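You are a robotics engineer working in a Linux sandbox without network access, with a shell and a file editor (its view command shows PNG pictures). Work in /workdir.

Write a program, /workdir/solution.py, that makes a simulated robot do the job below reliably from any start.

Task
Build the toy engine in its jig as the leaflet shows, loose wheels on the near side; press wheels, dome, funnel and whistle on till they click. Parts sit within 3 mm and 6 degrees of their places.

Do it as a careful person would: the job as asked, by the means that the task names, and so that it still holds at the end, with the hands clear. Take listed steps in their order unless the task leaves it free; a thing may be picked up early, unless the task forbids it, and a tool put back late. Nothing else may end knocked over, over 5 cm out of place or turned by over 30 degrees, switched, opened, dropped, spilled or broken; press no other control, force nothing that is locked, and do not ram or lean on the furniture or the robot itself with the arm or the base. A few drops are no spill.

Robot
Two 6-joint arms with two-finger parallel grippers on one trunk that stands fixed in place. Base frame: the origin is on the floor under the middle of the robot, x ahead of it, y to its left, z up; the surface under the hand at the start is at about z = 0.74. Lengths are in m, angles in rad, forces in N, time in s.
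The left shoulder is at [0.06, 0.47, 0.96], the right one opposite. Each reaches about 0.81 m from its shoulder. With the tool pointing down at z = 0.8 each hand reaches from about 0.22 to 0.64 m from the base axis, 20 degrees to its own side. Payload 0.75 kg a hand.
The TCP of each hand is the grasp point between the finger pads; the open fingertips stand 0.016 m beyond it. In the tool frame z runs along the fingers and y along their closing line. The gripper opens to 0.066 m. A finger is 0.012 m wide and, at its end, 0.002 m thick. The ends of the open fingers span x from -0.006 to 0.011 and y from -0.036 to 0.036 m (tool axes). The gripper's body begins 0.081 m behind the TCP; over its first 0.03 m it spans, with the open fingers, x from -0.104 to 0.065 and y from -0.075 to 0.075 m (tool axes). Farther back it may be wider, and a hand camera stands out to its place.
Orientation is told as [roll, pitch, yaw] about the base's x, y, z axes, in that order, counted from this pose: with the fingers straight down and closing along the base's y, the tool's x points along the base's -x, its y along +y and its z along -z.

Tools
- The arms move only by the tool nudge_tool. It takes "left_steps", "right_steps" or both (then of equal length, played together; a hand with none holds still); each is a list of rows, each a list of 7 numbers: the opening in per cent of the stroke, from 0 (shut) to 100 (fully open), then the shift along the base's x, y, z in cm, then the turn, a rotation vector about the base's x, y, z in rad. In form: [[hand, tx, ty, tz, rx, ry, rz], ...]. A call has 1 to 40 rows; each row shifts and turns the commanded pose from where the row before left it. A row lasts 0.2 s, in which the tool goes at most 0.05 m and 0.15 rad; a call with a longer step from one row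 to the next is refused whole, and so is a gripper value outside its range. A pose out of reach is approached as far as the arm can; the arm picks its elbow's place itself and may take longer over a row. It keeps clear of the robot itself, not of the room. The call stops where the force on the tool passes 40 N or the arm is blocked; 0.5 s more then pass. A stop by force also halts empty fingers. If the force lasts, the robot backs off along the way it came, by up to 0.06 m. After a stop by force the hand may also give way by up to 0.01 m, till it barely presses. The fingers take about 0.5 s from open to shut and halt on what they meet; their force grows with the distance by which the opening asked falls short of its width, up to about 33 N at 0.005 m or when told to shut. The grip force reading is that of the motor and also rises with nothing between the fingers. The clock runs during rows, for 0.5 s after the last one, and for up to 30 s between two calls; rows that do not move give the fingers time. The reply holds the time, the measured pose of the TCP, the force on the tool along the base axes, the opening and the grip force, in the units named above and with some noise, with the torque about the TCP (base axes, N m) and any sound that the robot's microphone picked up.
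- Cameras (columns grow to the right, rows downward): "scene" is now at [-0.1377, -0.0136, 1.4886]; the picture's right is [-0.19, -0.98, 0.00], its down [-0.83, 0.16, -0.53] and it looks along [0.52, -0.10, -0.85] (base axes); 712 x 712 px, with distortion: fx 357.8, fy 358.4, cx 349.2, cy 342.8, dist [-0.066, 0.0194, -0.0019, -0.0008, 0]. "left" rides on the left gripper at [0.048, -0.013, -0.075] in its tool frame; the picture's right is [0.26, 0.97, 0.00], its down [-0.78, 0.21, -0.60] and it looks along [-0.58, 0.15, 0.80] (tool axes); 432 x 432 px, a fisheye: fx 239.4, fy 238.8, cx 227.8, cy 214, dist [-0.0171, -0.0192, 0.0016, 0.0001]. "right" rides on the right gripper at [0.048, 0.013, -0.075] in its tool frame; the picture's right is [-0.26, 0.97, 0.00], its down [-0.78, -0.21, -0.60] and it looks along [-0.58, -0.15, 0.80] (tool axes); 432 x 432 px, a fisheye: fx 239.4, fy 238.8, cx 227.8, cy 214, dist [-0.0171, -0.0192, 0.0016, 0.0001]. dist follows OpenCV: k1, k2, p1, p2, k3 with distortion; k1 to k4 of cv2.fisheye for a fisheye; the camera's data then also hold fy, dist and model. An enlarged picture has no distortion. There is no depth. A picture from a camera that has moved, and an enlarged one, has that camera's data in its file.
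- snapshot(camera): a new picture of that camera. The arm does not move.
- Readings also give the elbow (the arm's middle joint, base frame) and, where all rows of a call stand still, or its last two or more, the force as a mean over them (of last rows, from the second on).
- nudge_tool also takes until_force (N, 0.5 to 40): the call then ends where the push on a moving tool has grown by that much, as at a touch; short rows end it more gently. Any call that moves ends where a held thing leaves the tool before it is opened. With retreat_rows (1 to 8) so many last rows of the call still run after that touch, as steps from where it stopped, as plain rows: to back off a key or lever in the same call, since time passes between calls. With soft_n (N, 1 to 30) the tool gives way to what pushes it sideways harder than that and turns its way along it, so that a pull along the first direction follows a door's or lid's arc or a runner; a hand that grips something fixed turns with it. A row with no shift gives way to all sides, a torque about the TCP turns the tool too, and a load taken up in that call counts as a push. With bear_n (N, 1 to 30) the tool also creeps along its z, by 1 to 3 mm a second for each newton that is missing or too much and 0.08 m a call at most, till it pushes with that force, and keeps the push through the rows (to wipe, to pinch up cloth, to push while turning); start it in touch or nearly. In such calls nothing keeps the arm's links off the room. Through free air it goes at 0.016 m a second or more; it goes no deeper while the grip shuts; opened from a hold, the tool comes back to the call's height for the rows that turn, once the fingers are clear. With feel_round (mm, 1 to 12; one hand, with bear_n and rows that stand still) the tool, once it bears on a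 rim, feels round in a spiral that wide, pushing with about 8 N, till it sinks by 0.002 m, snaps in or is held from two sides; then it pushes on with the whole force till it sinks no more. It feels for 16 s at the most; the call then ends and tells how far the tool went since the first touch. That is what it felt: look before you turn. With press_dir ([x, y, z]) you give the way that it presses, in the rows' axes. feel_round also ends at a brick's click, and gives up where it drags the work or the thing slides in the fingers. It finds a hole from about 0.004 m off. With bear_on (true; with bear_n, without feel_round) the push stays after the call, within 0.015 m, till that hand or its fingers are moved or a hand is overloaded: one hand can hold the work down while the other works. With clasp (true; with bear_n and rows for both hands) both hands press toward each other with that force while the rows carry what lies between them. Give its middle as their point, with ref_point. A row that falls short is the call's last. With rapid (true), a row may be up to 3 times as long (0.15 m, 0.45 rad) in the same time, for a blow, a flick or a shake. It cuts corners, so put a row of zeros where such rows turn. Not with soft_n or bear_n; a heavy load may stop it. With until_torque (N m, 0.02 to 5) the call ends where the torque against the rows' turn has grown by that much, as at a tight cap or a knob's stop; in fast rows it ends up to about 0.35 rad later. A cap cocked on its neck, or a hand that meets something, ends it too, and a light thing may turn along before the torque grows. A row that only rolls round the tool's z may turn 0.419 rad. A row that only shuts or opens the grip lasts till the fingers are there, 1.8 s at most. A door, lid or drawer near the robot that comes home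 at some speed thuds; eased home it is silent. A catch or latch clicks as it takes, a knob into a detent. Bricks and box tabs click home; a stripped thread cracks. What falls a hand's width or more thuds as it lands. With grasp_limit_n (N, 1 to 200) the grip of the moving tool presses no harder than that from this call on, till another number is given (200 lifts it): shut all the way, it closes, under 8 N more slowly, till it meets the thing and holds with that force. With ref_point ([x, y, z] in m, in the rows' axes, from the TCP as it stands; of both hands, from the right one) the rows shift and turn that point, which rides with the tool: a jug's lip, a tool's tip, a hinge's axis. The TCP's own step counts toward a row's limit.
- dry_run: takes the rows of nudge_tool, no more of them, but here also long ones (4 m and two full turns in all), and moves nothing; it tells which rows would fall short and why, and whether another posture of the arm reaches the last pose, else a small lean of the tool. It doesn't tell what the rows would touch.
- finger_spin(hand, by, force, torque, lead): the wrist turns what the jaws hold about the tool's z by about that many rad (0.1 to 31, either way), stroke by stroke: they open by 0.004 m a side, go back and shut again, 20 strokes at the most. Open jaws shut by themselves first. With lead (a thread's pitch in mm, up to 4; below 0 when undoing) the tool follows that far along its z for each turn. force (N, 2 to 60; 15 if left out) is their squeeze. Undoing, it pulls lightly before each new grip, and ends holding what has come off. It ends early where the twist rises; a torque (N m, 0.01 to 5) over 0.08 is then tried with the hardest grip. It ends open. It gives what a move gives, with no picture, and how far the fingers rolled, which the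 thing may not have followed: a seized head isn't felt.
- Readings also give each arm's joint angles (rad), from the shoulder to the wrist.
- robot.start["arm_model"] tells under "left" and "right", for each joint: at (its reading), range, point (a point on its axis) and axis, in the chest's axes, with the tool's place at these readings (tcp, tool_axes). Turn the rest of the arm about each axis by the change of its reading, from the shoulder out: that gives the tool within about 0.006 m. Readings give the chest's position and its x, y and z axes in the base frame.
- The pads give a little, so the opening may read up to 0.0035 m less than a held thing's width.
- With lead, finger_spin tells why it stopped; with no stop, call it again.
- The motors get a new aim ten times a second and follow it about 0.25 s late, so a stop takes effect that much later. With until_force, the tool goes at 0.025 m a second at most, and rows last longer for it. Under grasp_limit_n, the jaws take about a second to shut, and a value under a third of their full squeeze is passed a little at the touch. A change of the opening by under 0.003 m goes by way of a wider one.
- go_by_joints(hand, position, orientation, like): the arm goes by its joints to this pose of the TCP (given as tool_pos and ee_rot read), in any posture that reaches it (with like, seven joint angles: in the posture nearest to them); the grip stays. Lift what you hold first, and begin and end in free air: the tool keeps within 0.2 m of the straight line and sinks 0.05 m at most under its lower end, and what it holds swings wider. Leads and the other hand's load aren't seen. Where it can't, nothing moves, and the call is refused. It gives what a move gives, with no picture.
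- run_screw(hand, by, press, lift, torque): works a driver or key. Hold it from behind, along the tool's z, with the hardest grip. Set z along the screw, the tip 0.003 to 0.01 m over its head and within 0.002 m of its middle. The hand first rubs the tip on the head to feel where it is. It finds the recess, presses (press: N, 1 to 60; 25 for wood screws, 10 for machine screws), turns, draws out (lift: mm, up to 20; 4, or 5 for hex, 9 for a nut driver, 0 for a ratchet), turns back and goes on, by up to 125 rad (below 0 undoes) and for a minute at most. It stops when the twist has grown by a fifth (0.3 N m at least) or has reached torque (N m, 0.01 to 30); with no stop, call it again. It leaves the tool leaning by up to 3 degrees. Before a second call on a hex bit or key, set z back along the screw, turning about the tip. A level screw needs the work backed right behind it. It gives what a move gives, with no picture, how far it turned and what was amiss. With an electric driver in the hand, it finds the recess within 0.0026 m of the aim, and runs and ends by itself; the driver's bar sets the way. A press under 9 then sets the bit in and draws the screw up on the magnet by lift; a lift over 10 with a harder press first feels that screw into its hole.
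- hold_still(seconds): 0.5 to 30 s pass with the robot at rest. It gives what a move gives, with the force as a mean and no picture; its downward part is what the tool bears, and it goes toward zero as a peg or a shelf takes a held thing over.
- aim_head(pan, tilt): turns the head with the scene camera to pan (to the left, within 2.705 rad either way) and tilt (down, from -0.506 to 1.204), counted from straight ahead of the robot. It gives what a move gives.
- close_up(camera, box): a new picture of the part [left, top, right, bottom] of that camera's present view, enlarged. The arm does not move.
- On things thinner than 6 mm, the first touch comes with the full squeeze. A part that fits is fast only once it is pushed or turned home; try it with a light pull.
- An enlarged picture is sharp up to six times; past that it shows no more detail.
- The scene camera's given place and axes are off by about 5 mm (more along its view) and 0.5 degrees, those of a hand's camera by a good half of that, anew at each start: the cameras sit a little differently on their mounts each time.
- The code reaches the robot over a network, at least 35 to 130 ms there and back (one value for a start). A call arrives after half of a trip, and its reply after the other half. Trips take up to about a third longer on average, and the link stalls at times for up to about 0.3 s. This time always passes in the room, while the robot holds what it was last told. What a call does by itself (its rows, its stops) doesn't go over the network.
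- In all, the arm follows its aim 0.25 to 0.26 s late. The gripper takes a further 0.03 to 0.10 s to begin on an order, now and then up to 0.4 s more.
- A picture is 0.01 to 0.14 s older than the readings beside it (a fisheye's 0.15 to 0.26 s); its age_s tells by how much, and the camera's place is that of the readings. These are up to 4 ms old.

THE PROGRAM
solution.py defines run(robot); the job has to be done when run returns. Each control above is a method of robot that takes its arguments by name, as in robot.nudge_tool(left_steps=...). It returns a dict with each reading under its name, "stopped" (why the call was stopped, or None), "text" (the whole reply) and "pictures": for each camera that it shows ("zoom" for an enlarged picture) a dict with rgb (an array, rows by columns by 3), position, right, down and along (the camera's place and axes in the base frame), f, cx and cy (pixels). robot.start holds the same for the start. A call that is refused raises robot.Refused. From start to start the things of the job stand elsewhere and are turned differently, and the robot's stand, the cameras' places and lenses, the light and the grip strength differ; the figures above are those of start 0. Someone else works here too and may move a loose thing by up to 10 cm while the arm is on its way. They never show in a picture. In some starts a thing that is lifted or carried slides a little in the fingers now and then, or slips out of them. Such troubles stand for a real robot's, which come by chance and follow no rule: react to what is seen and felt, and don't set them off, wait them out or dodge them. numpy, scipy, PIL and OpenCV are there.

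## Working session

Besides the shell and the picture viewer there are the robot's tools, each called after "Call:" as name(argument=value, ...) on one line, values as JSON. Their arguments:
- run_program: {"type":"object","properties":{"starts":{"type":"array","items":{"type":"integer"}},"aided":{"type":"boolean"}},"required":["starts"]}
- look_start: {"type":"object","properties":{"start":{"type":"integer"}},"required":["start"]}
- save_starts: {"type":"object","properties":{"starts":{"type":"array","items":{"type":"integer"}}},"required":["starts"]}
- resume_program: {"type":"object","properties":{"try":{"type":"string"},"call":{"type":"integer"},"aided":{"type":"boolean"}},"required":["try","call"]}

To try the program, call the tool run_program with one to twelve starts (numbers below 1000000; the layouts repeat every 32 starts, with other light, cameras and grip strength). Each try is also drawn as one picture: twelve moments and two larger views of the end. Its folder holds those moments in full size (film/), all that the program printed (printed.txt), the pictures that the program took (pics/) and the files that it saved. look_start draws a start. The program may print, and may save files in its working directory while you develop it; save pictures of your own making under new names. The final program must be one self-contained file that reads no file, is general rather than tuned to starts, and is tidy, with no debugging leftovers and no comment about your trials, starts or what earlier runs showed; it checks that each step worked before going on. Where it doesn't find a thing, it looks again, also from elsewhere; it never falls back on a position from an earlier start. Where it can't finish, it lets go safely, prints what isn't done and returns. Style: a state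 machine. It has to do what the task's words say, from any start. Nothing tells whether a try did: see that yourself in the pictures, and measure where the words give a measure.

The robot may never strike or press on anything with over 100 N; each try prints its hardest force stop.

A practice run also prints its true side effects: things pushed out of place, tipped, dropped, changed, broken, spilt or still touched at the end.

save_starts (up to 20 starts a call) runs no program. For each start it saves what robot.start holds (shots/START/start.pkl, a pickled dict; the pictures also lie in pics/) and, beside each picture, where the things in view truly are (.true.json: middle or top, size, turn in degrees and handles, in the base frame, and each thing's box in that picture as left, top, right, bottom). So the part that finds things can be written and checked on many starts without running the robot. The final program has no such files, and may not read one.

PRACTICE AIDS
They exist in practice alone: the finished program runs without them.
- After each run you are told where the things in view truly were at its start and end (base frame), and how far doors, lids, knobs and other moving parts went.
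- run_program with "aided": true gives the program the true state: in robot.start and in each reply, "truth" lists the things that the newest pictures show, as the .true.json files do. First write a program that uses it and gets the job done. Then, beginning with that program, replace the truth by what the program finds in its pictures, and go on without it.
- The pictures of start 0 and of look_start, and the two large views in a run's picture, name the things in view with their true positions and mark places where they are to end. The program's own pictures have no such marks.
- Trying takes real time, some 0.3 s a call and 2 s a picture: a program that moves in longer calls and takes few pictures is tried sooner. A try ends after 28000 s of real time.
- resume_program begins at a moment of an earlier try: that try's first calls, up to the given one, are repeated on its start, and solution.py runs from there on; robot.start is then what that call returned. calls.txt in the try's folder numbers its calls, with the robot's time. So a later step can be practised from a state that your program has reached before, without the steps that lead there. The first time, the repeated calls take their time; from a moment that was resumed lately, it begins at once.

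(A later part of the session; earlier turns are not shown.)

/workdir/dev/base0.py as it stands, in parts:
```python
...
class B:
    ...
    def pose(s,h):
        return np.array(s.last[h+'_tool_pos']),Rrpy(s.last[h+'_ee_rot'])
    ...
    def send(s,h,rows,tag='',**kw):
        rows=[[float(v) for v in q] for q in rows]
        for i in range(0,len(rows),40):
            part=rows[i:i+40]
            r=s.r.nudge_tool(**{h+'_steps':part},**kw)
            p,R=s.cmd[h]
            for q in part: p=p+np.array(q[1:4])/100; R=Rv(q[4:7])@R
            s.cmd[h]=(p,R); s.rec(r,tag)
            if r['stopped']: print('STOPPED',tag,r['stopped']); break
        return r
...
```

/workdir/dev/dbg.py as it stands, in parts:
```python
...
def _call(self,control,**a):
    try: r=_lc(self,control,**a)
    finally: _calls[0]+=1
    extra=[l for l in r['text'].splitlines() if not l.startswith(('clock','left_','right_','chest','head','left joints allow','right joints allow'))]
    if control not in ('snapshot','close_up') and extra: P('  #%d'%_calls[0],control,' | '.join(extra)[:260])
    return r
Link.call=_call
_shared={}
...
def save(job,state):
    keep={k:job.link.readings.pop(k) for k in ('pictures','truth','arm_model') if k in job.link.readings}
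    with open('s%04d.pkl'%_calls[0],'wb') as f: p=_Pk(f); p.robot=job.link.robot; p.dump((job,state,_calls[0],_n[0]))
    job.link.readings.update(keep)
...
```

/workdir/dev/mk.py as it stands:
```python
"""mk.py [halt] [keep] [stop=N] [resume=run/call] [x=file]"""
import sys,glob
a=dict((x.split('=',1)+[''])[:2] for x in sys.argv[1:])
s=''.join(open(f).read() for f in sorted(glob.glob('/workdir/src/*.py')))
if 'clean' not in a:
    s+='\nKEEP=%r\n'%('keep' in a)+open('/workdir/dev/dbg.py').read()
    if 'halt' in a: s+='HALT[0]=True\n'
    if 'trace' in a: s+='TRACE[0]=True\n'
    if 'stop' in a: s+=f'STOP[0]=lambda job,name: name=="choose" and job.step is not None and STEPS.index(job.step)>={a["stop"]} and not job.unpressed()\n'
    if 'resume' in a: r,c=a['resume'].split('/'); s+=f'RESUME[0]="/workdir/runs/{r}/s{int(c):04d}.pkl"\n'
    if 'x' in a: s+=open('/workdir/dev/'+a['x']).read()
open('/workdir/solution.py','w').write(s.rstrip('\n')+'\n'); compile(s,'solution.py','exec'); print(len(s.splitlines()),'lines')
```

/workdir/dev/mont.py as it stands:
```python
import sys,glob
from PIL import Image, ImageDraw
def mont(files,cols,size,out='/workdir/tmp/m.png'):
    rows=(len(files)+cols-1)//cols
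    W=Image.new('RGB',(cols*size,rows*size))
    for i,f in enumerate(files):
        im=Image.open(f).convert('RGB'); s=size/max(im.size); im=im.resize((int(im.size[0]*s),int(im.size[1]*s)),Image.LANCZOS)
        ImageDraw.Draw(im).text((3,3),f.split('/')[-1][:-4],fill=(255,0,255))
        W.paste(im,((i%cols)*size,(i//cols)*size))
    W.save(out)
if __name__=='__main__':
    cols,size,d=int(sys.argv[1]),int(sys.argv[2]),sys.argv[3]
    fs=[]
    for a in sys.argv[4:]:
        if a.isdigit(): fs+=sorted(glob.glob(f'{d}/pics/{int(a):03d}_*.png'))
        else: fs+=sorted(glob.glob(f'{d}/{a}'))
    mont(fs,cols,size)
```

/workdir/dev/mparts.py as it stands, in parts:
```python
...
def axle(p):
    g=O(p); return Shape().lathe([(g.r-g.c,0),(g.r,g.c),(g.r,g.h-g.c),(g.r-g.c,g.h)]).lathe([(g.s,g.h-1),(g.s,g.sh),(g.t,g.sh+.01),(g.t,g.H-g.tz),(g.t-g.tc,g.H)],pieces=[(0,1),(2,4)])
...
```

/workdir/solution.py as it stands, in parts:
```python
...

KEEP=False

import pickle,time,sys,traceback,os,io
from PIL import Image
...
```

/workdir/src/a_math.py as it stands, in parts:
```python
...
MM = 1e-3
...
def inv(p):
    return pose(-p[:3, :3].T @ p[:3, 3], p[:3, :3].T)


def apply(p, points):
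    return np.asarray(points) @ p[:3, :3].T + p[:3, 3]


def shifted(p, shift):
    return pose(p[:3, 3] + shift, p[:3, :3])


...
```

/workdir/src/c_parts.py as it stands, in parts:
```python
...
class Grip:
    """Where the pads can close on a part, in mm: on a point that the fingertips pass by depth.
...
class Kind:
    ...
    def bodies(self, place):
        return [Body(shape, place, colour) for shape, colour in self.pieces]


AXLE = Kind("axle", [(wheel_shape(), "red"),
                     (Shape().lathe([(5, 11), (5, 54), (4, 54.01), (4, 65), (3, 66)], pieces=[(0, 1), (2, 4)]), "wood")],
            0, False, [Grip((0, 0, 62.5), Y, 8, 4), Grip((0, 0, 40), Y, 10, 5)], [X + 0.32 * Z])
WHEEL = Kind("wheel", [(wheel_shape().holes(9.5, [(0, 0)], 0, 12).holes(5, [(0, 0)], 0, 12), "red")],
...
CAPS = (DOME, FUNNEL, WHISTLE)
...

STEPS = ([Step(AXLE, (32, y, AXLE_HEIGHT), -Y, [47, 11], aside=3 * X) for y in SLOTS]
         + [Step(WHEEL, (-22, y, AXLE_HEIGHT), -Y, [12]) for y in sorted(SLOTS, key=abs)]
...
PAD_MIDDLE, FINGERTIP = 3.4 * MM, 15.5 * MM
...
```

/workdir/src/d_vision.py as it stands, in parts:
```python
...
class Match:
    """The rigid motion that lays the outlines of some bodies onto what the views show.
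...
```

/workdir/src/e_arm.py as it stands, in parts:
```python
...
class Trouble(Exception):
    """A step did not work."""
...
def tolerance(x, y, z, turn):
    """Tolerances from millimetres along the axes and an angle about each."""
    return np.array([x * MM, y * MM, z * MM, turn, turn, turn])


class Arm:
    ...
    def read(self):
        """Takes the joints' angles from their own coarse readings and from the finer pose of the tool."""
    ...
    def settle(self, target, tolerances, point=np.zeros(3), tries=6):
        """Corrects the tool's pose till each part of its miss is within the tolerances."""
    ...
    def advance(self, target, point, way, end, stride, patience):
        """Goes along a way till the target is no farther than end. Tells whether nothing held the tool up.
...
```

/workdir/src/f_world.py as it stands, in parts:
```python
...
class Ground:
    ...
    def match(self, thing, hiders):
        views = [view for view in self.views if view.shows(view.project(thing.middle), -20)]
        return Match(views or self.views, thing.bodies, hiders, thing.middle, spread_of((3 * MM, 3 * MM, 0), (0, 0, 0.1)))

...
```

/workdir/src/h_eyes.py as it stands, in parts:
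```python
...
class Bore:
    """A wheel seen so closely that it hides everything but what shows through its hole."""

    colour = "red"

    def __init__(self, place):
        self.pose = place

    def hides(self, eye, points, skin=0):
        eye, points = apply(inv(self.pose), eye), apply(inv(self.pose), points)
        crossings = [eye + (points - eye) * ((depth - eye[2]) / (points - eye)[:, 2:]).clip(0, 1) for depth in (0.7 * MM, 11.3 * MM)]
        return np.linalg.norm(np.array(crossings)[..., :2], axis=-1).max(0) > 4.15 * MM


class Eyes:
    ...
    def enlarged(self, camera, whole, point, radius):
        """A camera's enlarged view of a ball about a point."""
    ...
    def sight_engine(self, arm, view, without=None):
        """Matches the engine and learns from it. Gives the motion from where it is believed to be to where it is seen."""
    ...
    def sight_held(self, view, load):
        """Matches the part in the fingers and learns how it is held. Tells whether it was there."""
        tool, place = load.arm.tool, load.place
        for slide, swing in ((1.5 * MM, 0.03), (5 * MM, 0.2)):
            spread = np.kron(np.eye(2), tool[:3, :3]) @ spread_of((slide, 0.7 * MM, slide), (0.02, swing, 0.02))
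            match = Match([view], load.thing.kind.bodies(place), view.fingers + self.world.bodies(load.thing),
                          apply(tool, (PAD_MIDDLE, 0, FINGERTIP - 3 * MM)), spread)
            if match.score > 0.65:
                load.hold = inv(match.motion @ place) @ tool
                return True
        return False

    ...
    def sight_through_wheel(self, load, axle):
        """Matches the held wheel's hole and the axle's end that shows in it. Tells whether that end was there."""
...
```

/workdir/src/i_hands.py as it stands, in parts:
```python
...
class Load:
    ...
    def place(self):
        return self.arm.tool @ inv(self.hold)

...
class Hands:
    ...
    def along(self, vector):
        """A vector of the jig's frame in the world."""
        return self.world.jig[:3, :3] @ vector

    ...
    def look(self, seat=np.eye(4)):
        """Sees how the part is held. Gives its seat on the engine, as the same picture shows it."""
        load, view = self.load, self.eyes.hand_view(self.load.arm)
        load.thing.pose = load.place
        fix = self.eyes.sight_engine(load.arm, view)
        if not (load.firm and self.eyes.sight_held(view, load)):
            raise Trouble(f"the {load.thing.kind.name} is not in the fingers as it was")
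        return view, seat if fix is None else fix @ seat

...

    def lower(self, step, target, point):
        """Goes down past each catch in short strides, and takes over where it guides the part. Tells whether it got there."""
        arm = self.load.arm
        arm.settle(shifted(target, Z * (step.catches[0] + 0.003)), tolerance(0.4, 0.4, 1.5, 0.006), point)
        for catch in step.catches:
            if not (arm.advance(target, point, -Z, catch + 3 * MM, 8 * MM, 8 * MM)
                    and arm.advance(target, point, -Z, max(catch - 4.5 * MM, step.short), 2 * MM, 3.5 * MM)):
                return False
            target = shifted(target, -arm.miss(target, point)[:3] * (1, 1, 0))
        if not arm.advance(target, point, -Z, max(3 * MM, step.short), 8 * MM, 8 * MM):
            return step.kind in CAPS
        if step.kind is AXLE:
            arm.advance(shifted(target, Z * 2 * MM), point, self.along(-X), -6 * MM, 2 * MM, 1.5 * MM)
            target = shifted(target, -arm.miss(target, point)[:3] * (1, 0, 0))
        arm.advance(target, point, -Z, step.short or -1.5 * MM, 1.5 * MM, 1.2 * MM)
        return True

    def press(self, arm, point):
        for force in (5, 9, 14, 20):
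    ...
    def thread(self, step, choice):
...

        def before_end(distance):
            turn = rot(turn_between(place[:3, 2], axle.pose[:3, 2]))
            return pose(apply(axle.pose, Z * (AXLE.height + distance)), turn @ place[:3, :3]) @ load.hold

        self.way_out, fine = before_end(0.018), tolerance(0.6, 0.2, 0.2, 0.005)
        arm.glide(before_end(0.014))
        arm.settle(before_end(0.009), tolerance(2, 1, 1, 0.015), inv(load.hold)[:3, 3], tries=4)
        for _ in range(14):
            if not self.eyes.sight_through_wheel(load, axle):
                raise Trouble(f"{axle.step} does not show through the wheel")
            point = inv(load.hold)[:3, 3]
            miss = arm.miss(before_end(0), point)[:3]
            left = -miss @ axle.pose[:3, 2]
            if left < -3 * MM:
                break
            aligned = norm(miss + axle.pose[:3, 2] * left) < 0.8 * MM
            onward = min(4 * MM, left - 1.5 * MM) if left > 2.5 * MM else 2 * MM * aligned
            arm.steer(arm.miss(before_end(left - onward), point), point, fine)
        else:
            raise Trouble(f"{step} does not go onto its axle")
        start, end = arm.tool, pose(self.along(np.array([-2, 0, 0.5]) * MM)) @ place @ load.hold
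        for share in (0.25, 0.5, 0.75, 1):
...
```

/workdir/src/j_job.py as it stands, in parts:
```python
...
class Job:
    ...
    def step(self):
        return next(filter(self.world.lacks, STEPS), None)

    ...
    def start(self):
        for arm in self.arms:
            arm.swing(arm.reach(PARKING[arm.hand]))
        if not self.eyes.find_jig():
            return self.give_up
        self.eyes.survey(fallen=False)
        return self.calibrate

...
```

```bash
cd /workdir; cut -c1-200 runs/032_start11/o.txt
```

```text
 146 FIT call 66 real 56
 154   engine v26 0.92/303 [-0.1  0.1  0.1]
 154   held v26 0.95/24 True [-0.6  0.9 -0.5  0.6  5.1 -7.8] gap 8.8
      f70 pads [-25.5  51.2  80.4] lag [-0.6 -0.3 -0. ] dq [-2. -1.  2.  3. -1. -7.] sides [-1  1  1  1 -1 -1] F [0.2, -1.0, 2.4] gap 8.8
 156   engine v27 0.89/286 [-0.2 -0.   0.1]
 156   held v27 0.86/22 True [ 0.1  0.1  0.4 -0.4  3.4 -0.4] gap 8.8
 156   settle n 0 [ 0.1  0.1 -1.4  3.2 -0.5 -2. ]
      f73 pads [-25.5  51.2  79. ] lag [-0.7 -0.3  0. ] dq [-1. -1.  3.  4. -2. -8.] sides [-1  1  1  1 -1 -1] F [0.4, -1.6, 3.1] gap 8.8
 158   adv True n 1 end 50.0 miss [  0.2   0.1 -50.3   3.7  -0.6  -1.3] lag [-0.7 -0.3  0. ]
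      f74 pads [-25.5  51.6  77. ] lag [-0.8 -0.2  0. ] dq [-1. -2.  4.  3. -3. -9.] sides [-1  1  1  1 -1 -1] F [0.2, -1.1, 2.2] gap 8.8
      f75 pads [-25.2  51.9  74.5] lag [-0.6  0.1 -0.5] dq [-1. -0.  3.  3. -2. -5.] sides [-1  1  1  1 -1 -1] F [0.3, 0.2, 2.5] gap 8.8
      f76 pads [-25.6  52.6  71.7] lag [-0.9  1.1 -1.3] dq [-1.  1.  4.  0.  1. -0.] sides [-1  1  1  1 -1 -1] F [-0.3, 1.1, 2.3] gap 8.8
      f77 pads [-25.5  52.8  69.9] lag [-0.8  2.  -2. ] dq [-1.  3.  3.  0.  5.  2.] sides [-1  1  1  1 -1 -1] F [-0.1, 1.7, 1.6] gap 8.8
 161   adv True n 4 end 42.5 miss [  0.2  -1.3 -41.2  -8.4  -0.6   0.8] lag [-0.8  1.9 -2. ]
      f78 pads [-26.2  53.4  62.8] lag [-1.3  2.7 -1.3] dq [ -1.   0.   2. -11.   8.   6.] sides [-1  1  1  1 -1 -1] F [-0.3, 2.7, 2.9] gap 8.8
      f79 pads [-25.4  51.1  54.8] lag [-0.6  0.8 -1.1] dq [-1.  2.  2.  3.  2. -8.] sides [-1  1  1  1 -1 -1] F [-0.2, 0.2, 2.1] gap 8.8
      f80 pads [-25.8  52.1  48.3] lag [-0.7  0.6  0.4] dq [-1. -2.  1. -5.  3.  4.] sides [-1  1  1  1 -1 -1] F [0.5, 0.3, 2.4] gap 8.8
      f81 pads [-25.6  53.2  41. ] lag [-0.5  1.4 -1.4] dq [-0.  2.  0. -6.  3. -2.] sides [-1  1 -1  1 -1 -1] F [-2.5, 4.8, 2.3] gap 8.8
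 165   adv True n 4 end 14.0 miss [  0.2  -0.6 -12.2   0.7  -1.7  -6.1] lag [-0.5  1.3 -1.4]
      f82 pads [-25.6  53.   40.1] lag [-0.6  1.6 -0.3] dq [-1. -0.  1. -8.  6. -1.] sides [-1  1 -1  1 -1 -1] F [-1.6, 4.2, 2.7] gap 8.8
      f83 pads [-25.3  50.8  38.7] lag [-0.3 -0.4  0.2] dq [-2.  1. -1.  0.  3. -4.] sides [-1  1 -1  1 -1 -1] F [-0.6, 2.5, 2.3] gap 8.8
      f84 pads [-25.5  51.5  37.1] lag [-0.2 -0.8  0.6] dq [-2. -0. -1.  1.  1. -3.] sides [-1  1 -1  1  1 -1] F [-1.1, 2.5, 3.3] gap 8.8
      f85 pads [-25.4  51.5  36. ] lag [ 0.1 -1.4  1.4] dq [-2. -2. -1.  4.  0. -5.] sides [-1  1 -1  1  1 -1] F [-2.0, 4.1, 5.4] gap 8.8
      f86 pads [-25.6  51.4  35.9] lag [ 0.1 -2.1  2.2] dq [-2. -3. -4. -4.  0. -1.] sides [-1  1 -1 -1  1 -1] F [-1.7, 4.0, 3.7] gap 8.8
      f87 pads [-25.5  51.4  35.8] lag [ 0.1 -2.5  3.1] dq [-3. -3. -7. -7.  5.  1.] sides [-1  1 -1  1  1 -1] F [-1.5, 4.5, 5.1] gap 8.8
      f88 pads [-25.4  51.4  35.7] lag [ 0.3 -2.8  3.8] dq [-4. -4. -8. -8.  6.  2.] sides [-1  1 -1  1  1 -1] F [-2.0, 2.4, 5.5] gap 8.8
 170   adv False n 7 end 6.5 miss [ 0.   1.2 -7.1 -1.3  3.4 -5.5] lag [ 0.2 -2.8  3.8]
      f89 pads [-25.5  51.   36.5] lag [-0.1 -0.4  0.7] dq [-1. -1. -2. -5.  2. -2.] sides [-1 -1 -1 -1  1  1] F [1.1, -2.4, -3.8] gap 8.8
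      f90 pads [-25.7  51.   77.4] lag [-0.6 -0.4 -3.1] dq [ 1.  6. -1. -3. -6.  8.] sides [ 1 -1  1 -1  1  1] F [2.8, -4.5, -5.0] gap 8.7
 174   engine v28 0.89/271 [-0.4 -0.1  0.2]
 174   held v28 0.86/25 True [ 0.4  0.   0.3 -4.5 11.   0.3] gap 8.7
      f93 pads [-24.5  51.6  79.4] lag [ 0.2 -0.  -3. ] dq [ 2.  6. -0.  2. -6.  5.] sides [-1 -1  1  1  1 -1] F [3.6, -7.1, -4.0] gap 8.7
      f94 pads [-25.9  51.5  79.2] lag [-0.4 -0.  -2.9] dq [ 1.  5. -2. -5. -5. 11.] sides [-1 -1  1  1  1 -1] F [3.6, -6.2, -4.3] gap 8.7
      f95 pads [-25.6  51.   79.8] lag [-0.4 -0.2 -2.4] dq [ 1.  5. -2. -5. -4.  7.] sides [-1 -1  1  1 -1 -1] F [3.3, -4.5, -3.7] gap 8.7
 176   settle n 3 [ 0.2  0.4 -1.2  0.6 -2.5 -3.5]
      f96 pads [-26.5  50.8  79.6] lag [-1.3 -0.6 -1.5] dq [-2.  2.  2.  0. -3. -1.] sides [-1  1  1  1 -1 -1] F [1.2, -1.5, 1.6] gap 8.7
      f97 pads [-25.7  51.5  78.4] lag [-1.3 -0.4 -1.5] dq [-2.  2.  1. -2. -3.  2.] sides [ 1  1  1  1 -1 -1] F [-0.2, 0.9, 2.0] gap 8.7
 178   adv True n 2 end 50.0 miss [  0.4  -0.1 -49.9  -0.3   1.3  -1. ] lag [-1.2 -0.4 -1.5]
      f98 pads [-25.3  52.6  76.1] lag [-1.1  0.7 -1.8] dq [-1.  2.  2. -2.  1.  6.] sides [ 1  1  1  1 -1 -1] F [-0.8, 1.9, 2.6] gap 8.7
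      f99 pads [-24.4  52.2  74.5] lag [-0.2  0.9 -1.6] dq [ 1.  2.  2. -2. -2.  1.] sides [ 1  1  1  1 -1 -1] F [-0.1, -0.7, 2.5] gap 8.7
      f100 pads [-24.9  51.   73.5] lag [-0.   0.2 -0.5] dq [-0.  1.  1.  3.  0. -6.] sides [-1  1  1  1 -1 -1] F [0.0, -0.6, 1.4] gap 8.7
      f101 pads [-25.8  51.3  71.7] lag [-0.6  0.1 -0.4] dq [-1. -0.  0. -4.  0.  5.] sides [-1  1  1  1 -1 -1] F [-0.2, -0.4, 1.9] gap 8.7
      f102 pads [-26.   51.4  70.5] lag [-0.7  0.3 -0.5] dq [-1. -0.  1. -4.  0.  4.] sides [-1  1  1  1 -1 -1] F [-0.6, -1.4, 2.6] gap 8.7
 182   adv True n 5 end 42.5 miss [  0.6   0.1 -42.    0.1   0.1   1.1] lag [-0.7  0.3 -0.5]
      f103 pads [-26.2  51.8  62. ] lag [-0.9  0.5 -1.1] dq [-1.  1.  1. -5.  1.  4.] sides [-1  1  1  1 -1 -1] F [-0.3, -0.8, 2.1] gap 8.7
      f104 pads [-26.1  52.4  54.1] lag [-0.8  1.  -0.9] dq [-1.  1.  1. -6.  3.  4.] sides [-1  1  1  1 -1 -1] F [0.1, -0.8, 2.0] gap 8.7
      f105 pads [-25.4  50.7  47.1] lag [ 0.1 -0.1  0.1] dq [-0.  0.  1.  6.  0. -2.] sides [-1  1 -1  1 -1 -1] F [-1.5, 2.5, 1.6] gap 8.7
      f106 pads [-26.   51.2  41.1] lag [-0.1 -0.2 -1.3] dq [-0.  3. -2. -1. -1.  6.] sides [-1  1 -1  1 -1 -1] F [-1.3, 5.3, 3.3] gap 8.7
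 185   adv True n 4 end 14.0 miss [  0.    0.2 -12.6  -0.6  -0.    3.3] lag [-0.1 -0.2 -1.3]
      f107 pads [-26.   51.6  40.4] lag [-0.2 -0.  -0. ] dq [ 0. -0. -2. -6.  0. 12.] sides [-1  1 -1  1 -1 -1] F [-0.8, 3.2, 3.7] gap 8.7
      f108 pads [-26.   52.   37.9] lag [-0.2  0.5 -0.5] dq [ 0.  1. -2. -9.  1. 16.] sides [-1  1 -1  1 -1 -1] F [-1.6, 5.2, 2.9] gap 8.7
      f109 pads [-25.6  51.5  36.4] lag [ 0.2  0.4 -0. ] dq [ 1. -0. -1. -4. -0. 10.] sides [-1  1 -1  1 -1 -1] F [-1.4, 2.2, 2.0] gap 8.7
      f110 pads [-25.7  51.3  35.4] lag [0.4 0.2 0.3] dq [ 1. -1. -0. -2. -0.  7.] sides [-1  1 -1  1 -1 -1] F [-2.2, 5.0, 5.8] gap 8.7
      f111 pads [-25.4  50.9  35.4] lag [ 0.9 -0.3  1.3] dq [ 1. -2. -0.  3.  1.  2.] sides [-1  1 -1  1 -1 -1] F [-0.8, 4.2, 5.3] gap 8.7
      f112 pads [-25.3  50.7  35.4] lag [ 1.3 -0.6  2.3] dq [ 2. -4. -1.  4.  0. -0.] sides [-1  1 -1  1 -1 -1] F [-3.4, 4.9, 7.4] gap 8.7
      f113 pads [-25.3  50.7  35.4] lag [ 1.8 -0.8  3.3] dq [ 2. -6. -1.  5.  0.  2.] sides [-1  1 -1 -1 -1  1] F [-2.7, 5.6, 7.3] gap 8.7
      f114 pads [-25.3  50.6  35.3] lag [ 2.4 -1.2  4.2] dq [ 3. -7. -2.  6.  1.  4.] sides [-1  1 -1 -1 -1  1] F [-3.1, 6.4, 9.8] gap 8.7
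 192   adv False n 8 end 6.5 miss [-0.7  0.8 -6.9  2.9  5.1  2.1] lag [ 2.3 -1.2  4.2]
      f115 pads [-25.4  50.9  35.3] lag [-0.   0.5  0. ] dq [ 0. -0. -1. -6.  1. 13.] sides [ 1 -1 -1  1 -1  1] F [-0.1, -0.7, -2.8] gap 8.7
      f116 pads [-24.5  51.8  77.4] lag [ 0.7  0.1 -2.7] dq [ 0.  8.  0. 13. -2. -9.] sides [ 1 -1  1 -1  1  1] F [3.3, -6.8, -4.0] gap 8.7
 195   engine v29 0.90/287 [-0.3 -0.6  0.1]
 195   held v29 0.86/23 True [ -0.2   0.8   0.1 -13.6  -3.   -8.4] gap 8.7
      f119 pads [-25.7  52.2  78.6] lag [ 0.4  0.6 -2.6] dq [ 1.  7. -0.  6.  0. -7.] sides [ 1 -1  1 -1 -1  1] F [2.7, -6.5, -4.3] gap 8.7
 197   settle n 1 [ 0.1 -0.3  0.   0.8  0.2 -5.3]
      f120 pads [-25.9  52.2  77.9] lag [ 0.1  0.8 -1.4] dq [  0.   2.   5.  13.  -2. -18.] sides [ 1  1  1  1 -1 -1] F [-0.4, -0.2, 1.6] gap 8.7
      f121 pads [-25.9  52.6  76. ] lag [-0.1  1.2 -1.2] dq [ -0.   2.   5.  10.   1. -17.] sides [ 1  1  1  1 -1 -1] F [-0.2, 0.7, 1.9] gap 8.7
      f122 pads [-26.6  51.7  73.5] lag [-0.9  0.6 -1.7] dq [ -1.   2.   5.   6.  -2. -14.] sides [ 1  1  1  1 -1 -1] F [-1.1, 1.1, 0.9] gap 8.7
      f123 pads [-26.1  51.7  72.1] lag [-1.1  0.1 -1.1] dq [ -1.  -0.   5.   4.  -4. -11.] sides [ 1  1  1  1 -1 -1] F [-0.2, 0.0, 2.5] gap 8.7
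      f124 pads [-25.6  52.   70.8] lag [-0.8  0.1 -1.3] dq [ -0.   0.   5.   6.  -6. -11.] sides [ 1  1  1  1 -1 -1] F [-0.9, 0.3, 2.5] gap 8.7
 200   adv True n 5 end 42.5 miss [ -0.    0.1 -42.2   2.5  -0.7   4.9] lag [-0.8  0.1 -1.3]
      f125 pads [-25.   53.2  62.7] lag [-0.3  0.8 -1.3] dq [ -0.   2.   5.  10.  -2. -16.] sides [ 1  1  1  1 -1 -1] F [-0.6, -0.1, 2.8] gap 8.7
      f126 pads [-24.8  53.7  55. ] lag [ 0.2  1.3 -0.9] dq [  0.   1.   5.  12.   1. -18.] sides [ 1  1  1  1 -1 -1] F [-1.2, 0.1, 2.5] gap 8.7
      f127 pads [-25.4  51.5  47. ] lag [ 0.1  0.  -1.1] dq [ -1.   4.   2.  12.   1. -12.] sides [-1  1 -1  1 -1 -1] F [-1.3, 3.0, 2.5] gap 8.7
      f128 pads [-25.9  52.   42.8] lag [-0.2  0.2 -0.8] dq [-1.  2.  1.  5.  0. -6.] sides [-1  1 -1  1 -1 -1] F [-2.4, 4.1, 3.9] gap 8.7
 204   adv True n 4 end 14.0 miss [  0.3  -0.1 -14.2   0.6   0.    1.7] lag [-0.2  0.2 -0.9]
      f129 pads [-25.9  51.8  41.4] lag [-0.3  0.1 -0.2] dq [-1. -0.  2.  4. -0. -7.] sides [-1  1 -1  1 -1 -1] F [-1.9, 3.2, 3.1] gap 8.7
      f130 pads [-26.   52.2  38.5] lag [-0.6  0.4 -1.2] dq [-0.  1.  4.  6. -2. -8.] sides [-1  1 -1  1 -1 -1] F [-1.8, 4.5, 3.1] gap 8.7
      f131 pads [-25.9  51.9  36.4] lag [-0.7  0.3 -1.3] dq [-0.  1.  3.  3. -2. -4.] sides [-1  1 -1  1 -1 -1] F [-1.7, 4.4, 2.1] gap 8.7
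      f132 pads [-26.   52.2  35.1] lag [-1.   0.6 -1.4] dq [-1.  1.  4.  2. -2. -2.] sides [-1  1 -1  1 -1 -1] F [-2.4, 4.0, 2.2] gap 8.7
 207   adv True n 4 end 6.5 miss [ 0.4 -0.3 -6.5 -2.  -1.5  1.5] lag [-1.   0.6 -1.3]
      f133 pads [-25.8  52.   31.8] lag [-0.9  0.4 -1.2] dq [-0.  1.  3.  2. -2.  0.] sides [-1  1 -1  1 -1 -1] F [-2.3, 4.2, 2.1] gap 8.7
 208   adv True n 1 end 3.0 miss [-0.2  0.2 -3.2 -1.6 -1.1  1.2] lag [-0.8  0.4 -1.2]
      f134 pads [-26.1  51.1  31.5] lag [ 0.9 -0.6 -0.8] dq [  2.   3.  -1.   8.  -5. -11.] sides [-1  1  1  1  1 -1] F [0.2, -0.5, 2.5] gap 8.7
 209   adv False n 1 end -6.0 miss [ 0.1  0.9 -0.9  7.4  1.4 -3.6] lag [ 0.9 -0.5 -0.8]
      f135 pads [-26.   51.5  30.8] lag [ 1.2 -0.8  0. ] dq [  2.   1.  -2.   8.  -4. -13.] sides [-1  1  1  1  1 -1] F [1.3, -0.9, 1.8] gap 8.7
      f136 pads [-26.   51.6  30. ] lag [ 1.2 -1.3  0.5] dq [  1.   1.  -1.  13.  -3. -17.] sides [-1  1  1  1  1 -1] F [1.0, -0.9, 2.0] gap 8.7
 210   adv False n 2 end -1.5 miss [-0.1  0.6 -1.5  3.   6.4  0.8] lag [ 1.2 -1.2  0.5]
      f137 pads [-26.1  51.7  29.2] lag [ 0.  -0.1 -0.7] dq [ 0.  2. -0.  3. -1. -2.] sides [ 1  1  1  1 -1 -1] F [-0.8, 1.5, 3.2] gap 8.7
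      f138 pads [-26.2  51.8  28.1] lag [-0.1 -0.1 -1.8] dq [ -0.   4.   0.   8.  -1. -10.] sides [ 1  1  1  1 -1 -1] F [-0.2, 0.8, 1.3] gap 11.8
 213   gap 12.0 -> 11.8
      f139 pads [-48.2  51.4  48.7] lag [-0.5 -0.6 -1.2] dq [-2.  4. -4. -4.  2.  6.] sides [-1 -1  1 -1  1  1] F [3.1, -5.8, -4.5] gap 11.8
 214 INSPECT call 139 real 108
 215   engine v30 0.90/203 [0.3 0.  0.3]
 215   axle v30 0.32/90 False tip [-34.  52.  33.] tilt 0.0
 215 TROUBLE the axle at +52 mm does not sit in its place
 215 HALT
 215 END calls 141 views 30 real 110 cpu 5
```

```bash
cd /workdir; df -h /workdir | tail -1; du -sh runs shots tmp; python3 - <<'E'
import re
s=open('dev/dbg.py').read()
s=s.replace("""    finally: _calls[0]+=1
""","""    finally: _calls[0]+=1
    if KEEP:
        rec=dict(r,pictures={c:dict(p,rgb=cv2.imencode('.png',np.asarray(p['rgb']))[1]) for c,p in (r.get('pictures') or {}).items()}); rec.pop('arm_model',0)
        with open('replies.pkl','ab') as f: pickle.dump((_calls[0],control,rec),f)
""")
s=re.sub(r"def _hv\(self.*?wrapm\(Eyes,'hand_view',_hv\)\n","",s,flags=re.S)
open('dev/dbg.py','w').write(s)
E
cat > dev/replay.py <<'E'
"""replay.py run call [lastcall] [mk options]: reruns the present code on recorded replies, in tmp/rp"""
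import sys,os,glob,pickle,cv2,shutil
def replies(run):
    out={}
    with open(f'/workdir/runs/{run}/replies.pkl','rb') as f:
        while True:
            try: n,c,r=pickle.load(f)
            except EOFError: return out
            out[n]=(c,r)
def load(extra=''):
    shutil.rmtree('/workdir/tmp/rp',ignore_errors=True); os.makedirs('/workdir/tmp/rp'); os.chdir('/workdir/tmp/rp')
    g=sys.modules['__main__'].__dict__
    exec(compile(''.join(open(f).read() for f in sorted(glob.glob('/workdir/src/*.py')))+'\nKEEP=False\n'+open('/workdir/dev/dbg.py').read()+extra,'sol','exec'),g)
    return g
class Fake:
    class Refused(Exception): pass
    def __init__(s,g,run,call,last=10**6):
        s.g,s.rec,s.n,s.last=g,replies(run),call,last; s.start={}
    def __getattr__(s,control):
        def f(**k):
            while True:
                s.n+=1
                if s.n not in s.rec or s.n>s.last: raise s.g['Halt']()
                c,r=s.rec[s.n]
                if c==control: break
                if control=='nudge_tool': s.n-=1; return dict(text='',stopped=None)
            s.g['_calls'][0]=s.n-1
            return dict(r,pictures={c:dict(p,rgb=cv2.imdecode(p['rgb'],1)) for c,p in r['pictures'].items()})
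        return f
def job_at(g,run,call,last=10**6):
    return g['restore'](Fake(g,run,call,last),f'/workdir/runs/{run}/s{call:04d}.pkl')
if __name__=='__main__':
    _a=sys.argv[1:]; _g=load(); import __main__ as _m
    _g['RESUME'][0]=f'/workdir/runs/{_a[0]}/s{int(_a[1]):04d}.pkl'; _g['HALT'][0]=True
    _g['run'](Fake(_g,_a[0],int(_a[1]),int(_a[2]) if len(_a)>2 else 10**6)); print(open('o.txt').read())
E
```

```text
/dev/vda        252G  1.7G   80G   3% /
240M	runs
58M	shots
23M	tmp
```

```bash
cd /workdir; cat > dev/ed.py <<'E'
def sub(path,old,new,count=1):
    p='/workdir/src/'+[f for f in __import__('os').listdir('/workdir/src') if f.startswith(path)][0] if '/' not in path else path
    s=open(p).read()
    assert s.count(old)>=1,('missing',path,old[:60])
    assert count!=1 or s.count(old)==1,('ambiguous',path,old[:60])
    open(p,'w').write(s.replace(old,new))
def method(path,name,new,indent=4):
    """replaces (or with new='' removes) a def"""
    import re,os
    p='/workdir/src/'+[f for f in os.listdir('/workdir/src') if f.startswith(path)][0]
    s=open(p).read(); pad=' '*indent
    m=list(re.finditer(r'^%sdef %s\(.*\n(?:(?:%s .*)?\n)*'%(pad,name,pad),s,flags=re.M)); assert len(m)==1,(name,len(m)); m=m[0]
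    tail='\n'*(len(m.group())-len(m.group().rstrip('\n')))
    open(p,'w').write(s[:m.start()]+(new.strip('\n')+tail if new else '')+s[m.end():])
E
cat > tmp/e.py <<'E'
import sys; sys.path.insert(0,'/workdir/dev')
from ed import *
sub('c','Grip((0, 0, 62.5), Y, 8, 4)','Grip((0, 0, 65), Y, 8, 4)')
sub('c','aside=3 * X','aside=2.5 * X')
method('i','lower','''
    def lower(self, step, target, point):
        """Goes down past each catch in short strides. Tells whether the part got to its place."""
        arm = self.load.arm
        for catch in step.catches:
            if not arm.advance(target, point, -Z, catch + 2.5 * MM, 8 * MM, 8 * MM):
                return False
            arm.settle(shifted(target, Z * (catch + 2 * MM)), tolerance(0.5, 0.5, 2, 0.008), point, tries=3)
            if not arm.advance(target, point, -Z, max(catch - 5 * MM, step.short), 2 * MM, 4 * MM):
                return False
        if not arm.advance(target, point, -Z, max(3 * MM, step.short), 8 * MM, 8 * MM):
            return step.kind in CAPS
        if step.kind is AXLE:
            arm.advance(shifted(target, Z * 1.5 * MM), point, self.along(-X), -6.5 * MM, 2 * MM, 3 * MM)
            target = shifted(target, -arm.miss(target, point)[:3] * (1, 0, 0))
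        arm.advance(target, point, -Z, step.short, 1.5 * MM, 2.5 * MM)
        return True
''')
sub('i','''        for _ in range(14):
            if not self.eyes.sight_through_wheel(load, axle):
                raise Trouble(f"{axle.step} does not show through the wheel")
            point = inv(load.hold)[:3, 3]
            miss = arm.miss(before_end(0), point)[:3]
            left = -miss @ axle.pose[:3, 2]
''','''        for _ in range(14):
            seen, point = self.eyes.sight_through_wheel(load, axle), inv(load.hold)[:3, 3]
            miss = arm.miss(before_end(0), point)[:3]
            left = -miss @ axle.pose[:3, 2]
            if not seen and left > 1.5 * MM:
                raise Trouble(f"{axle.step} does not show through the wheel")
''')
sub('h','''    colour = "red"
''','''    colour = "wood"
''')
sub('i','''        fix = self.eyes.sight_engine(load.arm, view)
        if not (load.firm and self.eyes.sight_held(view, load)):
''','''        fix = self.eyes.sight_engine(load.arm, view)
        close = self.eyes.enlarged(load.arm.hand, view, load.thing.middle, 0.035) if load.thing.kind is AXLE else view
        if not (load.firm and self.eyes.sight_held(close, load)):
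''')
sub('h','''            match = Match([view], load.thing.kind.bodies(place), view.fingers + self.world.bodies(load.thing),
                          apply(tool, (PAD_MIDDLE, 0, FINGERTIP - 3 * MM)), spread)
            if match.score > 0.65:''','''            match = Match([view], load.thing.kind.bodies(place), view.fingers + self.world.bodies(load.thing),
                          apply(tool, (PAD_MIDDLE, 0, FINGERTIP - 3 * MM)), spread, plain=load.thing.kind is AXLE)
            if match.score > (0.45 if match.plain else 0.65):''')
E
python3 tmp/e.py; python3 dev/mk.py halt keep trace
```

```text
2296 lines
```

Call:
run_program(starts=[5,11], aided=true)

```text
start 5: the program ran to its end; ended at 311 s after 206 calls; force stops 0; side effects: none; picture: runs/033_start5/film.png
truly, at the start (base frame, m): wheeled axle middle [0.278, 0.414, 0.773], turned -28.0 degrees; walnut keeper middle [0.596, 0.196, 0.749], turned 84.0 degrees; wheeled axle middle [0.232, 0.303, 0.773], turned -97.0 degrees; walnut keeper middle [0.347, 0.292, 0.749], turned 25.0 degrees; wheeled axle middle [0.498, 0.184, 0.773], turned 42.0 degrees; walnut keeper middle [0.247, 0.163, 0.749], turned -153.0 degrees; yellow buffer beam middle [0.595, 0.28, 0.75], turned 6.0 degrees; yellow buffer beam middle [0.255, 0.096, 0.75], turned -30.0 degrees; walnut footplate middle [0.34, 0.071, 0.745], turned -83.0 degrees; green boiler middle [0.58, -0.105, 0.762], turned -90.0 degrees; black smokebox middle [0.313, -0.252, 0.762], turned -66.0 degrees; blue cab middle [0.429, -0.333, 0.773], turned -97.0 degrees; white cab roof middle [0.565, 0.077, 0.745], turned 39.0 degrees; loose red wheel middle [0.422, 0.281, 0.746], turned -44.0 degrees; loose red wheel middle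 [0.397, 0.362, 0.746], turned 59.0 degrees; loose red wheel middle [0.257, 0.495, 0.746], turned 179.0 degrees
truly, at the end (base frame, m): wheeled axle middle [0.429, 0.103, 0.774], turned -69.0 degrees; walnut keeper middle [0.596, 0.196, 0.749], turned 84.0 degrees; wheeled axle middle [0.429, 0.051, 0.774], turned -87.0 degrees; walnut keeper middle [0.347, 0.292, 0.749], turned 25.0 degrees; wheeled axle middle [0.502, -0.002, 0.773], turned 45.0 degrees; walnut keeper middle [0.247, 0.163, 0.749], turned -153.0 degrees; yellow buffer beam middle [0.595, 0.28, 0.75], turned 6.0 degrees; yellow buffer beam middle [0.255, 0.096, 0.75], turned -30.0 degrees; walnut footplate middle [0.34, 0.071, 0.745], turned -83.0 degrees; green boiler middle [0.58, -0.105, 0.762], turned -90.0 degrees; black smokebox middle [0.313, -0.252, 0.762], turned -66.0 degrees; blue cab middle [0.429, -0.333, 0.773], turned -97.0 degrees; white cab roof middle [0.565, 0.077, 0.745], turned 39.0 degrees; loose red wheel middle [0.422, 0.281, 0.746], turned -44.0 degrees; loose red wheel middle [0.397, 0.362, 0.746], turned 59.0 degrees; loose red wheel middle [0.257, 0.495, 0.746], turned 179.0 degrees
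Setback: the axle at -52 mm does not sit in its place.

start 11: the program ran to its end; ended at 146 s after 58 calls; force stops 0; side effects: none; picture: runs/033_start11/film.png
truly, at the start (base frame, m): wheeled axle middle [0.569, 0.152, 0.773], turned -45.0 degrees; walnut keeper middle [0.408, 0.356, 0.749], turned -76.0 degrees; wheeled axle middle [0.51, 0.43, 0.773], turned 5.0 degrees; walnut keeper middle [0.483, 0.221, 0.749], turned 180.0 degrees; wheeled axle middle [0.316, 0.269, 0.773], turned 99.0 degrees; walnut keeper middle [0.568, 0.373, 0.749], turned 158.0 degrees; yellow buffer beam middle [0.314, 0.369, 0.75], turned -167.0 degrees; yellow buffer beam middle [0.28, 0.162, 0.75], turned 108.0 degrees; walnut footplate middle [0.272, -0.005, 0.745], turned -87.0 degrees; green boiler middle [0.625, -0.17, 0.762], turned 119.0 degrees; black smokebox middle [0.577, -0.334, 0.762], turned 72.0 degrees; blue cab middle [0.594, -0.048, 0.773], turned -7.0 degrees; white cab roof middle [0.521, -0.157, 0.745], turned 1.0 degrees; loose red wheel middle [0.398, 0.267, 0.746], turned -104.0 degrees; loose red wheel middle [0.487, 0.3, 0.746], turned -89.0 degrees; loose red wheel middle [0.313, 0.511, 0.746], turned 5.0 degrees
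truly, at the end (base frame, m): wheeled axle middle [0.569, 0.152, 0.773], turned -45.0 degrees; walnut keeper middle [0.408, 0.356, 0.749], turned -76.0 degrees; wheeled axle middle [0.51, 0.43, 0.773], turned 5.0 degrees; walnut keeper middle [0.483, 0.221, 0.749], turned 180.0 degrees; wheeled axle middle [0.359, 0.303, 0.773], turned 99.0 degrees; walnut keeper middle [0.568, 0.373, 0.749], turned 158.0 degrees; yellow buffer beam middle [0.314, 0.369, 0.75], turned -167.0 degrees; yellow buffer beam middle [0.28, 0.162, 0.75], turned 108.0 degrees; walnut footplate middle [0.272, -0.005, 0.745], turned -87.0 degrees; green boiler middle [0.625, -0.17, 0.762], turned 119.0 degrees; black smokebox middle [0.577, -0.334, 0.762], turned 72.0 degrees; blue cab middle [0.594, -0.048, 0.773], turned -7.0 degrees; white cab roof middle [0.521, -0.157, 0.745], turned 1.0 degrees; loose red wheel middle [0.398, 0.267, 0.746], turned -104.0 degrees; loose red wheel middle [0.313, 0.511, 0.746], turned 5.0 degrees; yellow dome middle [0.498, -0.052, 0.752], turned 1.0 degrees
Setback: the axle is not where it was.
```

```bash
cd /workdir; grep -v '^      f' runs/033_start11/o.txt | tail -6 | cut -c1-200; awk '/PLAN/{p=1} p' runs/033_start5/o.txt | grep -v '^      f' | cut -c1-150;  tail -22 runs/033_start5/o.txt | cut -c1-150; python3 dev/mont.py 4 480 runs/033_start5 v027.jpg v029.jpg v034.jpg v036.jpg v041.jpg v043.jpg v044.jpg ../033_start11/v024.jpg
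```

```text
 136 PICK call 55 real 98
 145   locate axle v24 0.02/30 False [0. 0. 0. 0. 0. 0.]
 145   search v24 []
 145 TROUBLE the axle is not where it was
 145 HALT
 145 END calls 58 views 24 real 102 cpu 28
 138 PLAN s54 [the axle at +52 mm] axle at [274. 429.] left lean 45>45 w 8.0 cost 1.0+1.2 FIT 4s
 138 PICK call 54 real 98
 150   locate axle v24 0.96/36 True [-1.2 -2.9  0.2  0.   0.   0. ]
 152   locate axle v25 0.97/52 True [ 0.4 -0.1  0.2  0.   0.   0. ]
 153   settle n 0 [-0.8 -0.  -0.1 -0.6 -2.2  7. ]
 154   settle n 1 [ 0.7  0.2  0.2 -2.  -5.8  3.2]
 155   gap 0.0 -> 6.5
 157 FIT call 64 real 107
 166   engine v26 0.94/304 [-0.2 -0.1  0.1]
 166   held v27 0.77/249 True [  0.7   1.3  -1.  -12.6   4.3  -9.3] gap 6.5
 168   engine v28 0.90/289 [-0.   0.  -0.3]
 168   held v29 0.77/245 True [-0.2  0.1  0.2 -2.8 -0.6  1.9] gap 6.5
 170   adv True n 1 end 49.5 miss [  0.9  -0.4 -48.   -1.8  -2.9   2.7] lag [-0.8  0.8 -1.6]
 172   settle n 3 [ 0.   0.4 -0.6  0.1  7.2  3. ]
 176   adv True n 5 end 42.0 miss [ -1.   -0.  -42.    5.1   2.1  -8.7] lag [ 0.7 -0.8  1.2]
 180   adv True n 5 end 13.5 miss [ -0.5  -0.5 -12.7  -3.3   2.   -0.3] lag [-0.7  0.7 -0.9]
 182   settle n 2 [-0.1 -0.4  0.8 -0.3 -2.6 -5.4]
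 187   adv True n 6 end 6.0 miss [-0.4  0.5 -5.5  1.2  3.  -3.9] lag [ 1.5 -1.   1.7]
 188   adv True n 1 end 3.0 miss [ 0.9  1.1 -3.   0.7 -1.4 -0.1] lag [ 0.5 -1.7  1.9]
 190   adv False n 3 end -6.5 miss [ 3.1 -1.3  0.1 -4.8 -4.   0.8] lag [4.3 0.6 0.9]
 193   adv True n 4 end 0.0 miss [-0.1 -0.2 -0.4  1.7  0.6 -1. ] lag [4.6 1.  4.6]
 196   gap 12.0 -> 11.6
 197 INSPECT call 105 real 136
 198   engine v30 0.90/193 [-0.2  0.4  0.3]
 198   axle v30 0.82/50 True tip [-32.8  52.7  36.1] tilt 3.7
 198 PLAN s107 [the axle at +0 mm] axle at [228. 317.] left lean 45>45 w 8.0 cost 1.0+1.2 FIT 1s
 198 PICK call 107 real 139
 207   locate axle v31 0.96/34 True [-0.7 -0.9  0.3  0.   0.   0. ]
 209   locate axle v32 0.98/49 True [ 0.2 -0.4  0.4  0.   0.   0. ]
 211   settle n 0 [-0.5  0.7 -1.1 -0.  -0.8  1.8]
 211   settle n 1 [-0.4  0.1 -0.1 -1.3 -4.5  6.3]
 213   gap 0.0 -> 6.5
 214 FIT call 117 real 148
 223   engine v33 0.90/311 [-0.9  0.4  0.3]
 223   held v34 0.78/224 True [  0.2   1.1  -0.3  -2.2   2.2 -14.4] gap 6.5
 226   engine v35 0.89/282 [-0.7  0.4  0.2]
 226   held v36 0.73/224 True [-0.1  0.   0.   3.6  0.2 -5.4] gap 6.5
 229   adv True n 3 end 49.5 miss [ -0.   -0.1 -48.2  -3.2  -2.3   0.5] lag [1.9 0.5 0.2]
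 229   settle n 0 [-0.  -0.1  0.8 -3.2 -2.3  0.5]
 233   adv True n 5 end 42.0 miss [  0.3  -0.4 -40.9  -7.3  -2.2  -1.1] lag [ 0.9 -0.7  0.7]
 237   adv True n 4 end 13.5 miss [ -0.2   0.2 -13.4  -0.    1.6  -0.4] lag [1.2 0.3 1.1]
 237   settle n 0 [-0.2  0.2 -0.4 -0.   1.6 -0.4]
 240   adv True n 4 end 6.0 miss [ 0.1 -0.1 -5.9  2.7 -4.5 -1.9] lag [ 0.7 -0.2  0.9]
 241   adv True n 1 end 3.0 miss [-0.4 -0.1 -2.5  4.  -1.7 -1.5] lag [ 0.8 -0.3  0.3]
 243   adv False n 3 end -6.5 miss [ 2.1 -1.3  0.1 -7.3  5.2  1.9] lag [ 4.1  2.4 -1.2]
 246   adv False n 3 end 0.0 miss [-0.4 -0.3 -0.4  4.2  3.3 -4.3] lag [5.  3.5 1.4]
 249   gap 12.0 -> 12.2
 251 INSPECT call 151 real 174
 252   engine v37 0.83/182 [-0.   0.6  0.5]
 252   axle v37 0.85/97 True tip [-32.7   0.5  36.4] tilt 4.2
 252 PLAN s153 [the axle at -52 mm] axle at [492. 196.] left lean 45>45 w 8.0 cost 1.0+1.2 FIT 1s
 252 PICK call 153 real 176
 261   locate axle v38 0.76/37 True [ 0.7 -2.3 -0.6  0.   0.   0. ]
 264   locate axle v39 0.88/49 True [-0.2  0.1 -0.2  0.   0.   0. ]
 265   settle n 0 [-0.3  0.1 -0.3  0.1 -0.3  2.5]
 266   settle n 1 [-0.5 -0.   0.4  0.  -1.9  0.5]
 267   gap 0.0 -> 6.8
 269 FIT call 163 real 185
 277   engine v40 0.89/298 [-0.7  0.4  0.1]
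 277   held v41 0.74/254 True [-0.2  0.6 -0.5  0.9  1.4 -9.2] gap 6.8
 280   engine v42 0.87/293 [-0.6  0.2  0.2]
 280   held v43 0.74/258 True [-0.  -0.1  0.1  0.4 -0.1  1. ] gap 6.8
 282   adv True n 1 end 49.5 miss [ -1.3   0.7 -49.8   1.2   1.3   3.4] lag [ 1.3 -0.3  0.8]
 284   settle n 3 [-0.2 -1.   0.5 -6.6  0.3  0.2]
 290   adv True n 7 end 42.0 miss [  0.2   0.3 -40.7  -1.4  -0.   -4.3] lag [ 1.1 -2.1  2. ]
 294   adv True n 4 end 13.5 miss [  1.   -0.5 -11.2  -6.8  -2.2  -0.6] lag [ 0.8 -2.   2.1]
 296   settle n 3 [-1.5  1.   0.1  4.6  8.6 -4.8]
 300   adv True n 5 end 6.0 miss [-0.6 -0.3 -4.3 -3.4  2.9 -3.6] lag [ 2.  -0.6  1.6]
 301   adv True n 1 end 3.0 miss [-0.4 -0.7 -2.6 -4.7  2.1 -4.3] lag [ 2.  -0.1  1.2]
 303   adv False n 3 end -6.5 miss [ 2.  -1.3  0.7 -3.9 -2.8 -0.7] lag [ 5.6  1.9 -0.8]
 306   adv False n 3 end 0.0 miss [ 0.  -1.3 -0.4  1.2  1.8 -3.2] lag [6.  3.3 2.3]
 308   gap 12.0 -> 11.9
 310 INSPECT call 204 real 216
 311   engine v44 0.92/172 [-0.3  0.5  0.5]
 311   axle v44 0.32/90 False tip [-34. -52.  33.] tilt 0.0
 311 TROUBLE the axle at -52 mm does not sit in its place
 311 HALT
 311 END calls 206 views 44 real 218 cpu 36
      f194 pads [-26.7 -51.8  34. ] lag [ 2.1 -0.6  1.7] dq [ 2.  1. -4.  6.  1. -1.] sides [ 1  1 -1  1 -1 -1] F [-0.7, 2.2, 2.4] gap 6.8
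 300   adv True n 5 end 6.0 miss [-0.6 -0.3 -4.3 -3.4  2.9 -3.6] lag [ 2.  -0.6  1.6]
      f195 pads [-26.9 -51.4  32.4] lag [ 2.1 -0.1  1.2] dq [ 2.  2. -4.  7.  3. -1.] sides [ 1  1 -1  1 -1 -1] F [-1.5, 3.9, 2.1] gap 6.8
 301   adv True n 1 end 3.0 miss [-0.4 -0.7 -2.6 -4.7  2.1 -4.3] lag [ 2.  -0.1  1.2]
      f196 pads [-29.  -52.   30.6] lag [ 2.  -0.3  0.2] dq [ 3.  3. -7. -1.  1.  6.] sides [-1 -1  1  1 -1 -1] F [2.8, -7.9, -5.0] gap 6.8
      f197 pads [-29.3 -50.7  30.6] lag [ 3.7  1.1 -0.4] dq [ 7.  3. -4.  2. -2.  8.] sides [-1 -1  1  1  1 -1] F [5.0, -11.0, -6.0] gap 6.8
      f198 pads [-29.4 -50.7  30.7] lag [ 5.6  2.  -0.8] dq [11.  5. -6.  1. -3. 13.] sides [-1 -1  1  1  1 -1] F [5.9, -9.9, -6.0] gap 6.8
 303   adv False n 3 end -6.5 miss [ 2.  -1.3  0.7 -3.9 -2.8 -0.7] lag [ 5.6  1.9 -0.8]
      f199 pads [-29.3 -50.8  30.7] lag [5.8 2.4 0.5] dq [10.  2. -3.  5. -1.  4.] sides [-1  1  1  1 -1 -1] F [1.9, 1.3, 1.6] gap 6.8
      f200 pads [-29.4 -50.9  30.5] lag [5.9 2.9 1.4] dq [10.  0. -3.  4.  3.  4.] sides [-1  1  1  1 -1 -1] F [2.4, 0.5, 2.1] gap 6.8
      f201 pads [-29.4 -50.8  30.2] lag [6.1 3.4 2.4] dq [11. -2. -3.  2.  6.  5.] sides [-1  1  1  1 -1 -1] F [1.3, 4.4, 3.9] gap 6.8
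 306   adv False n 3 end 0.0 miss [ 0.  -1.3 -0.4  1.2  1.8 -3.2] lag [6.  3.3 2.3]
      f202 pads [-28.6 -51.3  31.1] lag [ 0.8 -0.5  0.9] dq [ 0.  1. -3.  3.  2.  7.] sides [ 1 -1 -1  1  1  1] F [1.0, -2.9, -3.2] gap 6.8
      f203 pads [-28.  -51.   31.3] lag [ 1.4 -0.2  1.1] dq [ 2.  0. -3.  2.  2.  9.] sides [ 1 -1 -1  1  1  1] F [1.2, -3.7, -4.2] gap 11.9
 308   gap 12.0 -> 11.9
      f204 pads [-50.8 -52.2  50.6] lag [-0.9 -0.7 -1.6] dq [ -2.   4.  -2.   2.  -0. -10.] sides [-1 -1  1 -1  1 -1] F [2.9, -7.3, -4.8] gap 11.9
 310 INSPECT call 204 real 216
 311   engine v44 0.92/172 [-0.3  0.5  0.5]
 311   axle v44 0.32/90 False tip [-34. -52.  33.] tilt 0.0
 311 TROUBLE the axle at -52 mm does not sit in its place
 311 HALT
 311 END calls 206 views 44 real 218 cpu 36
```

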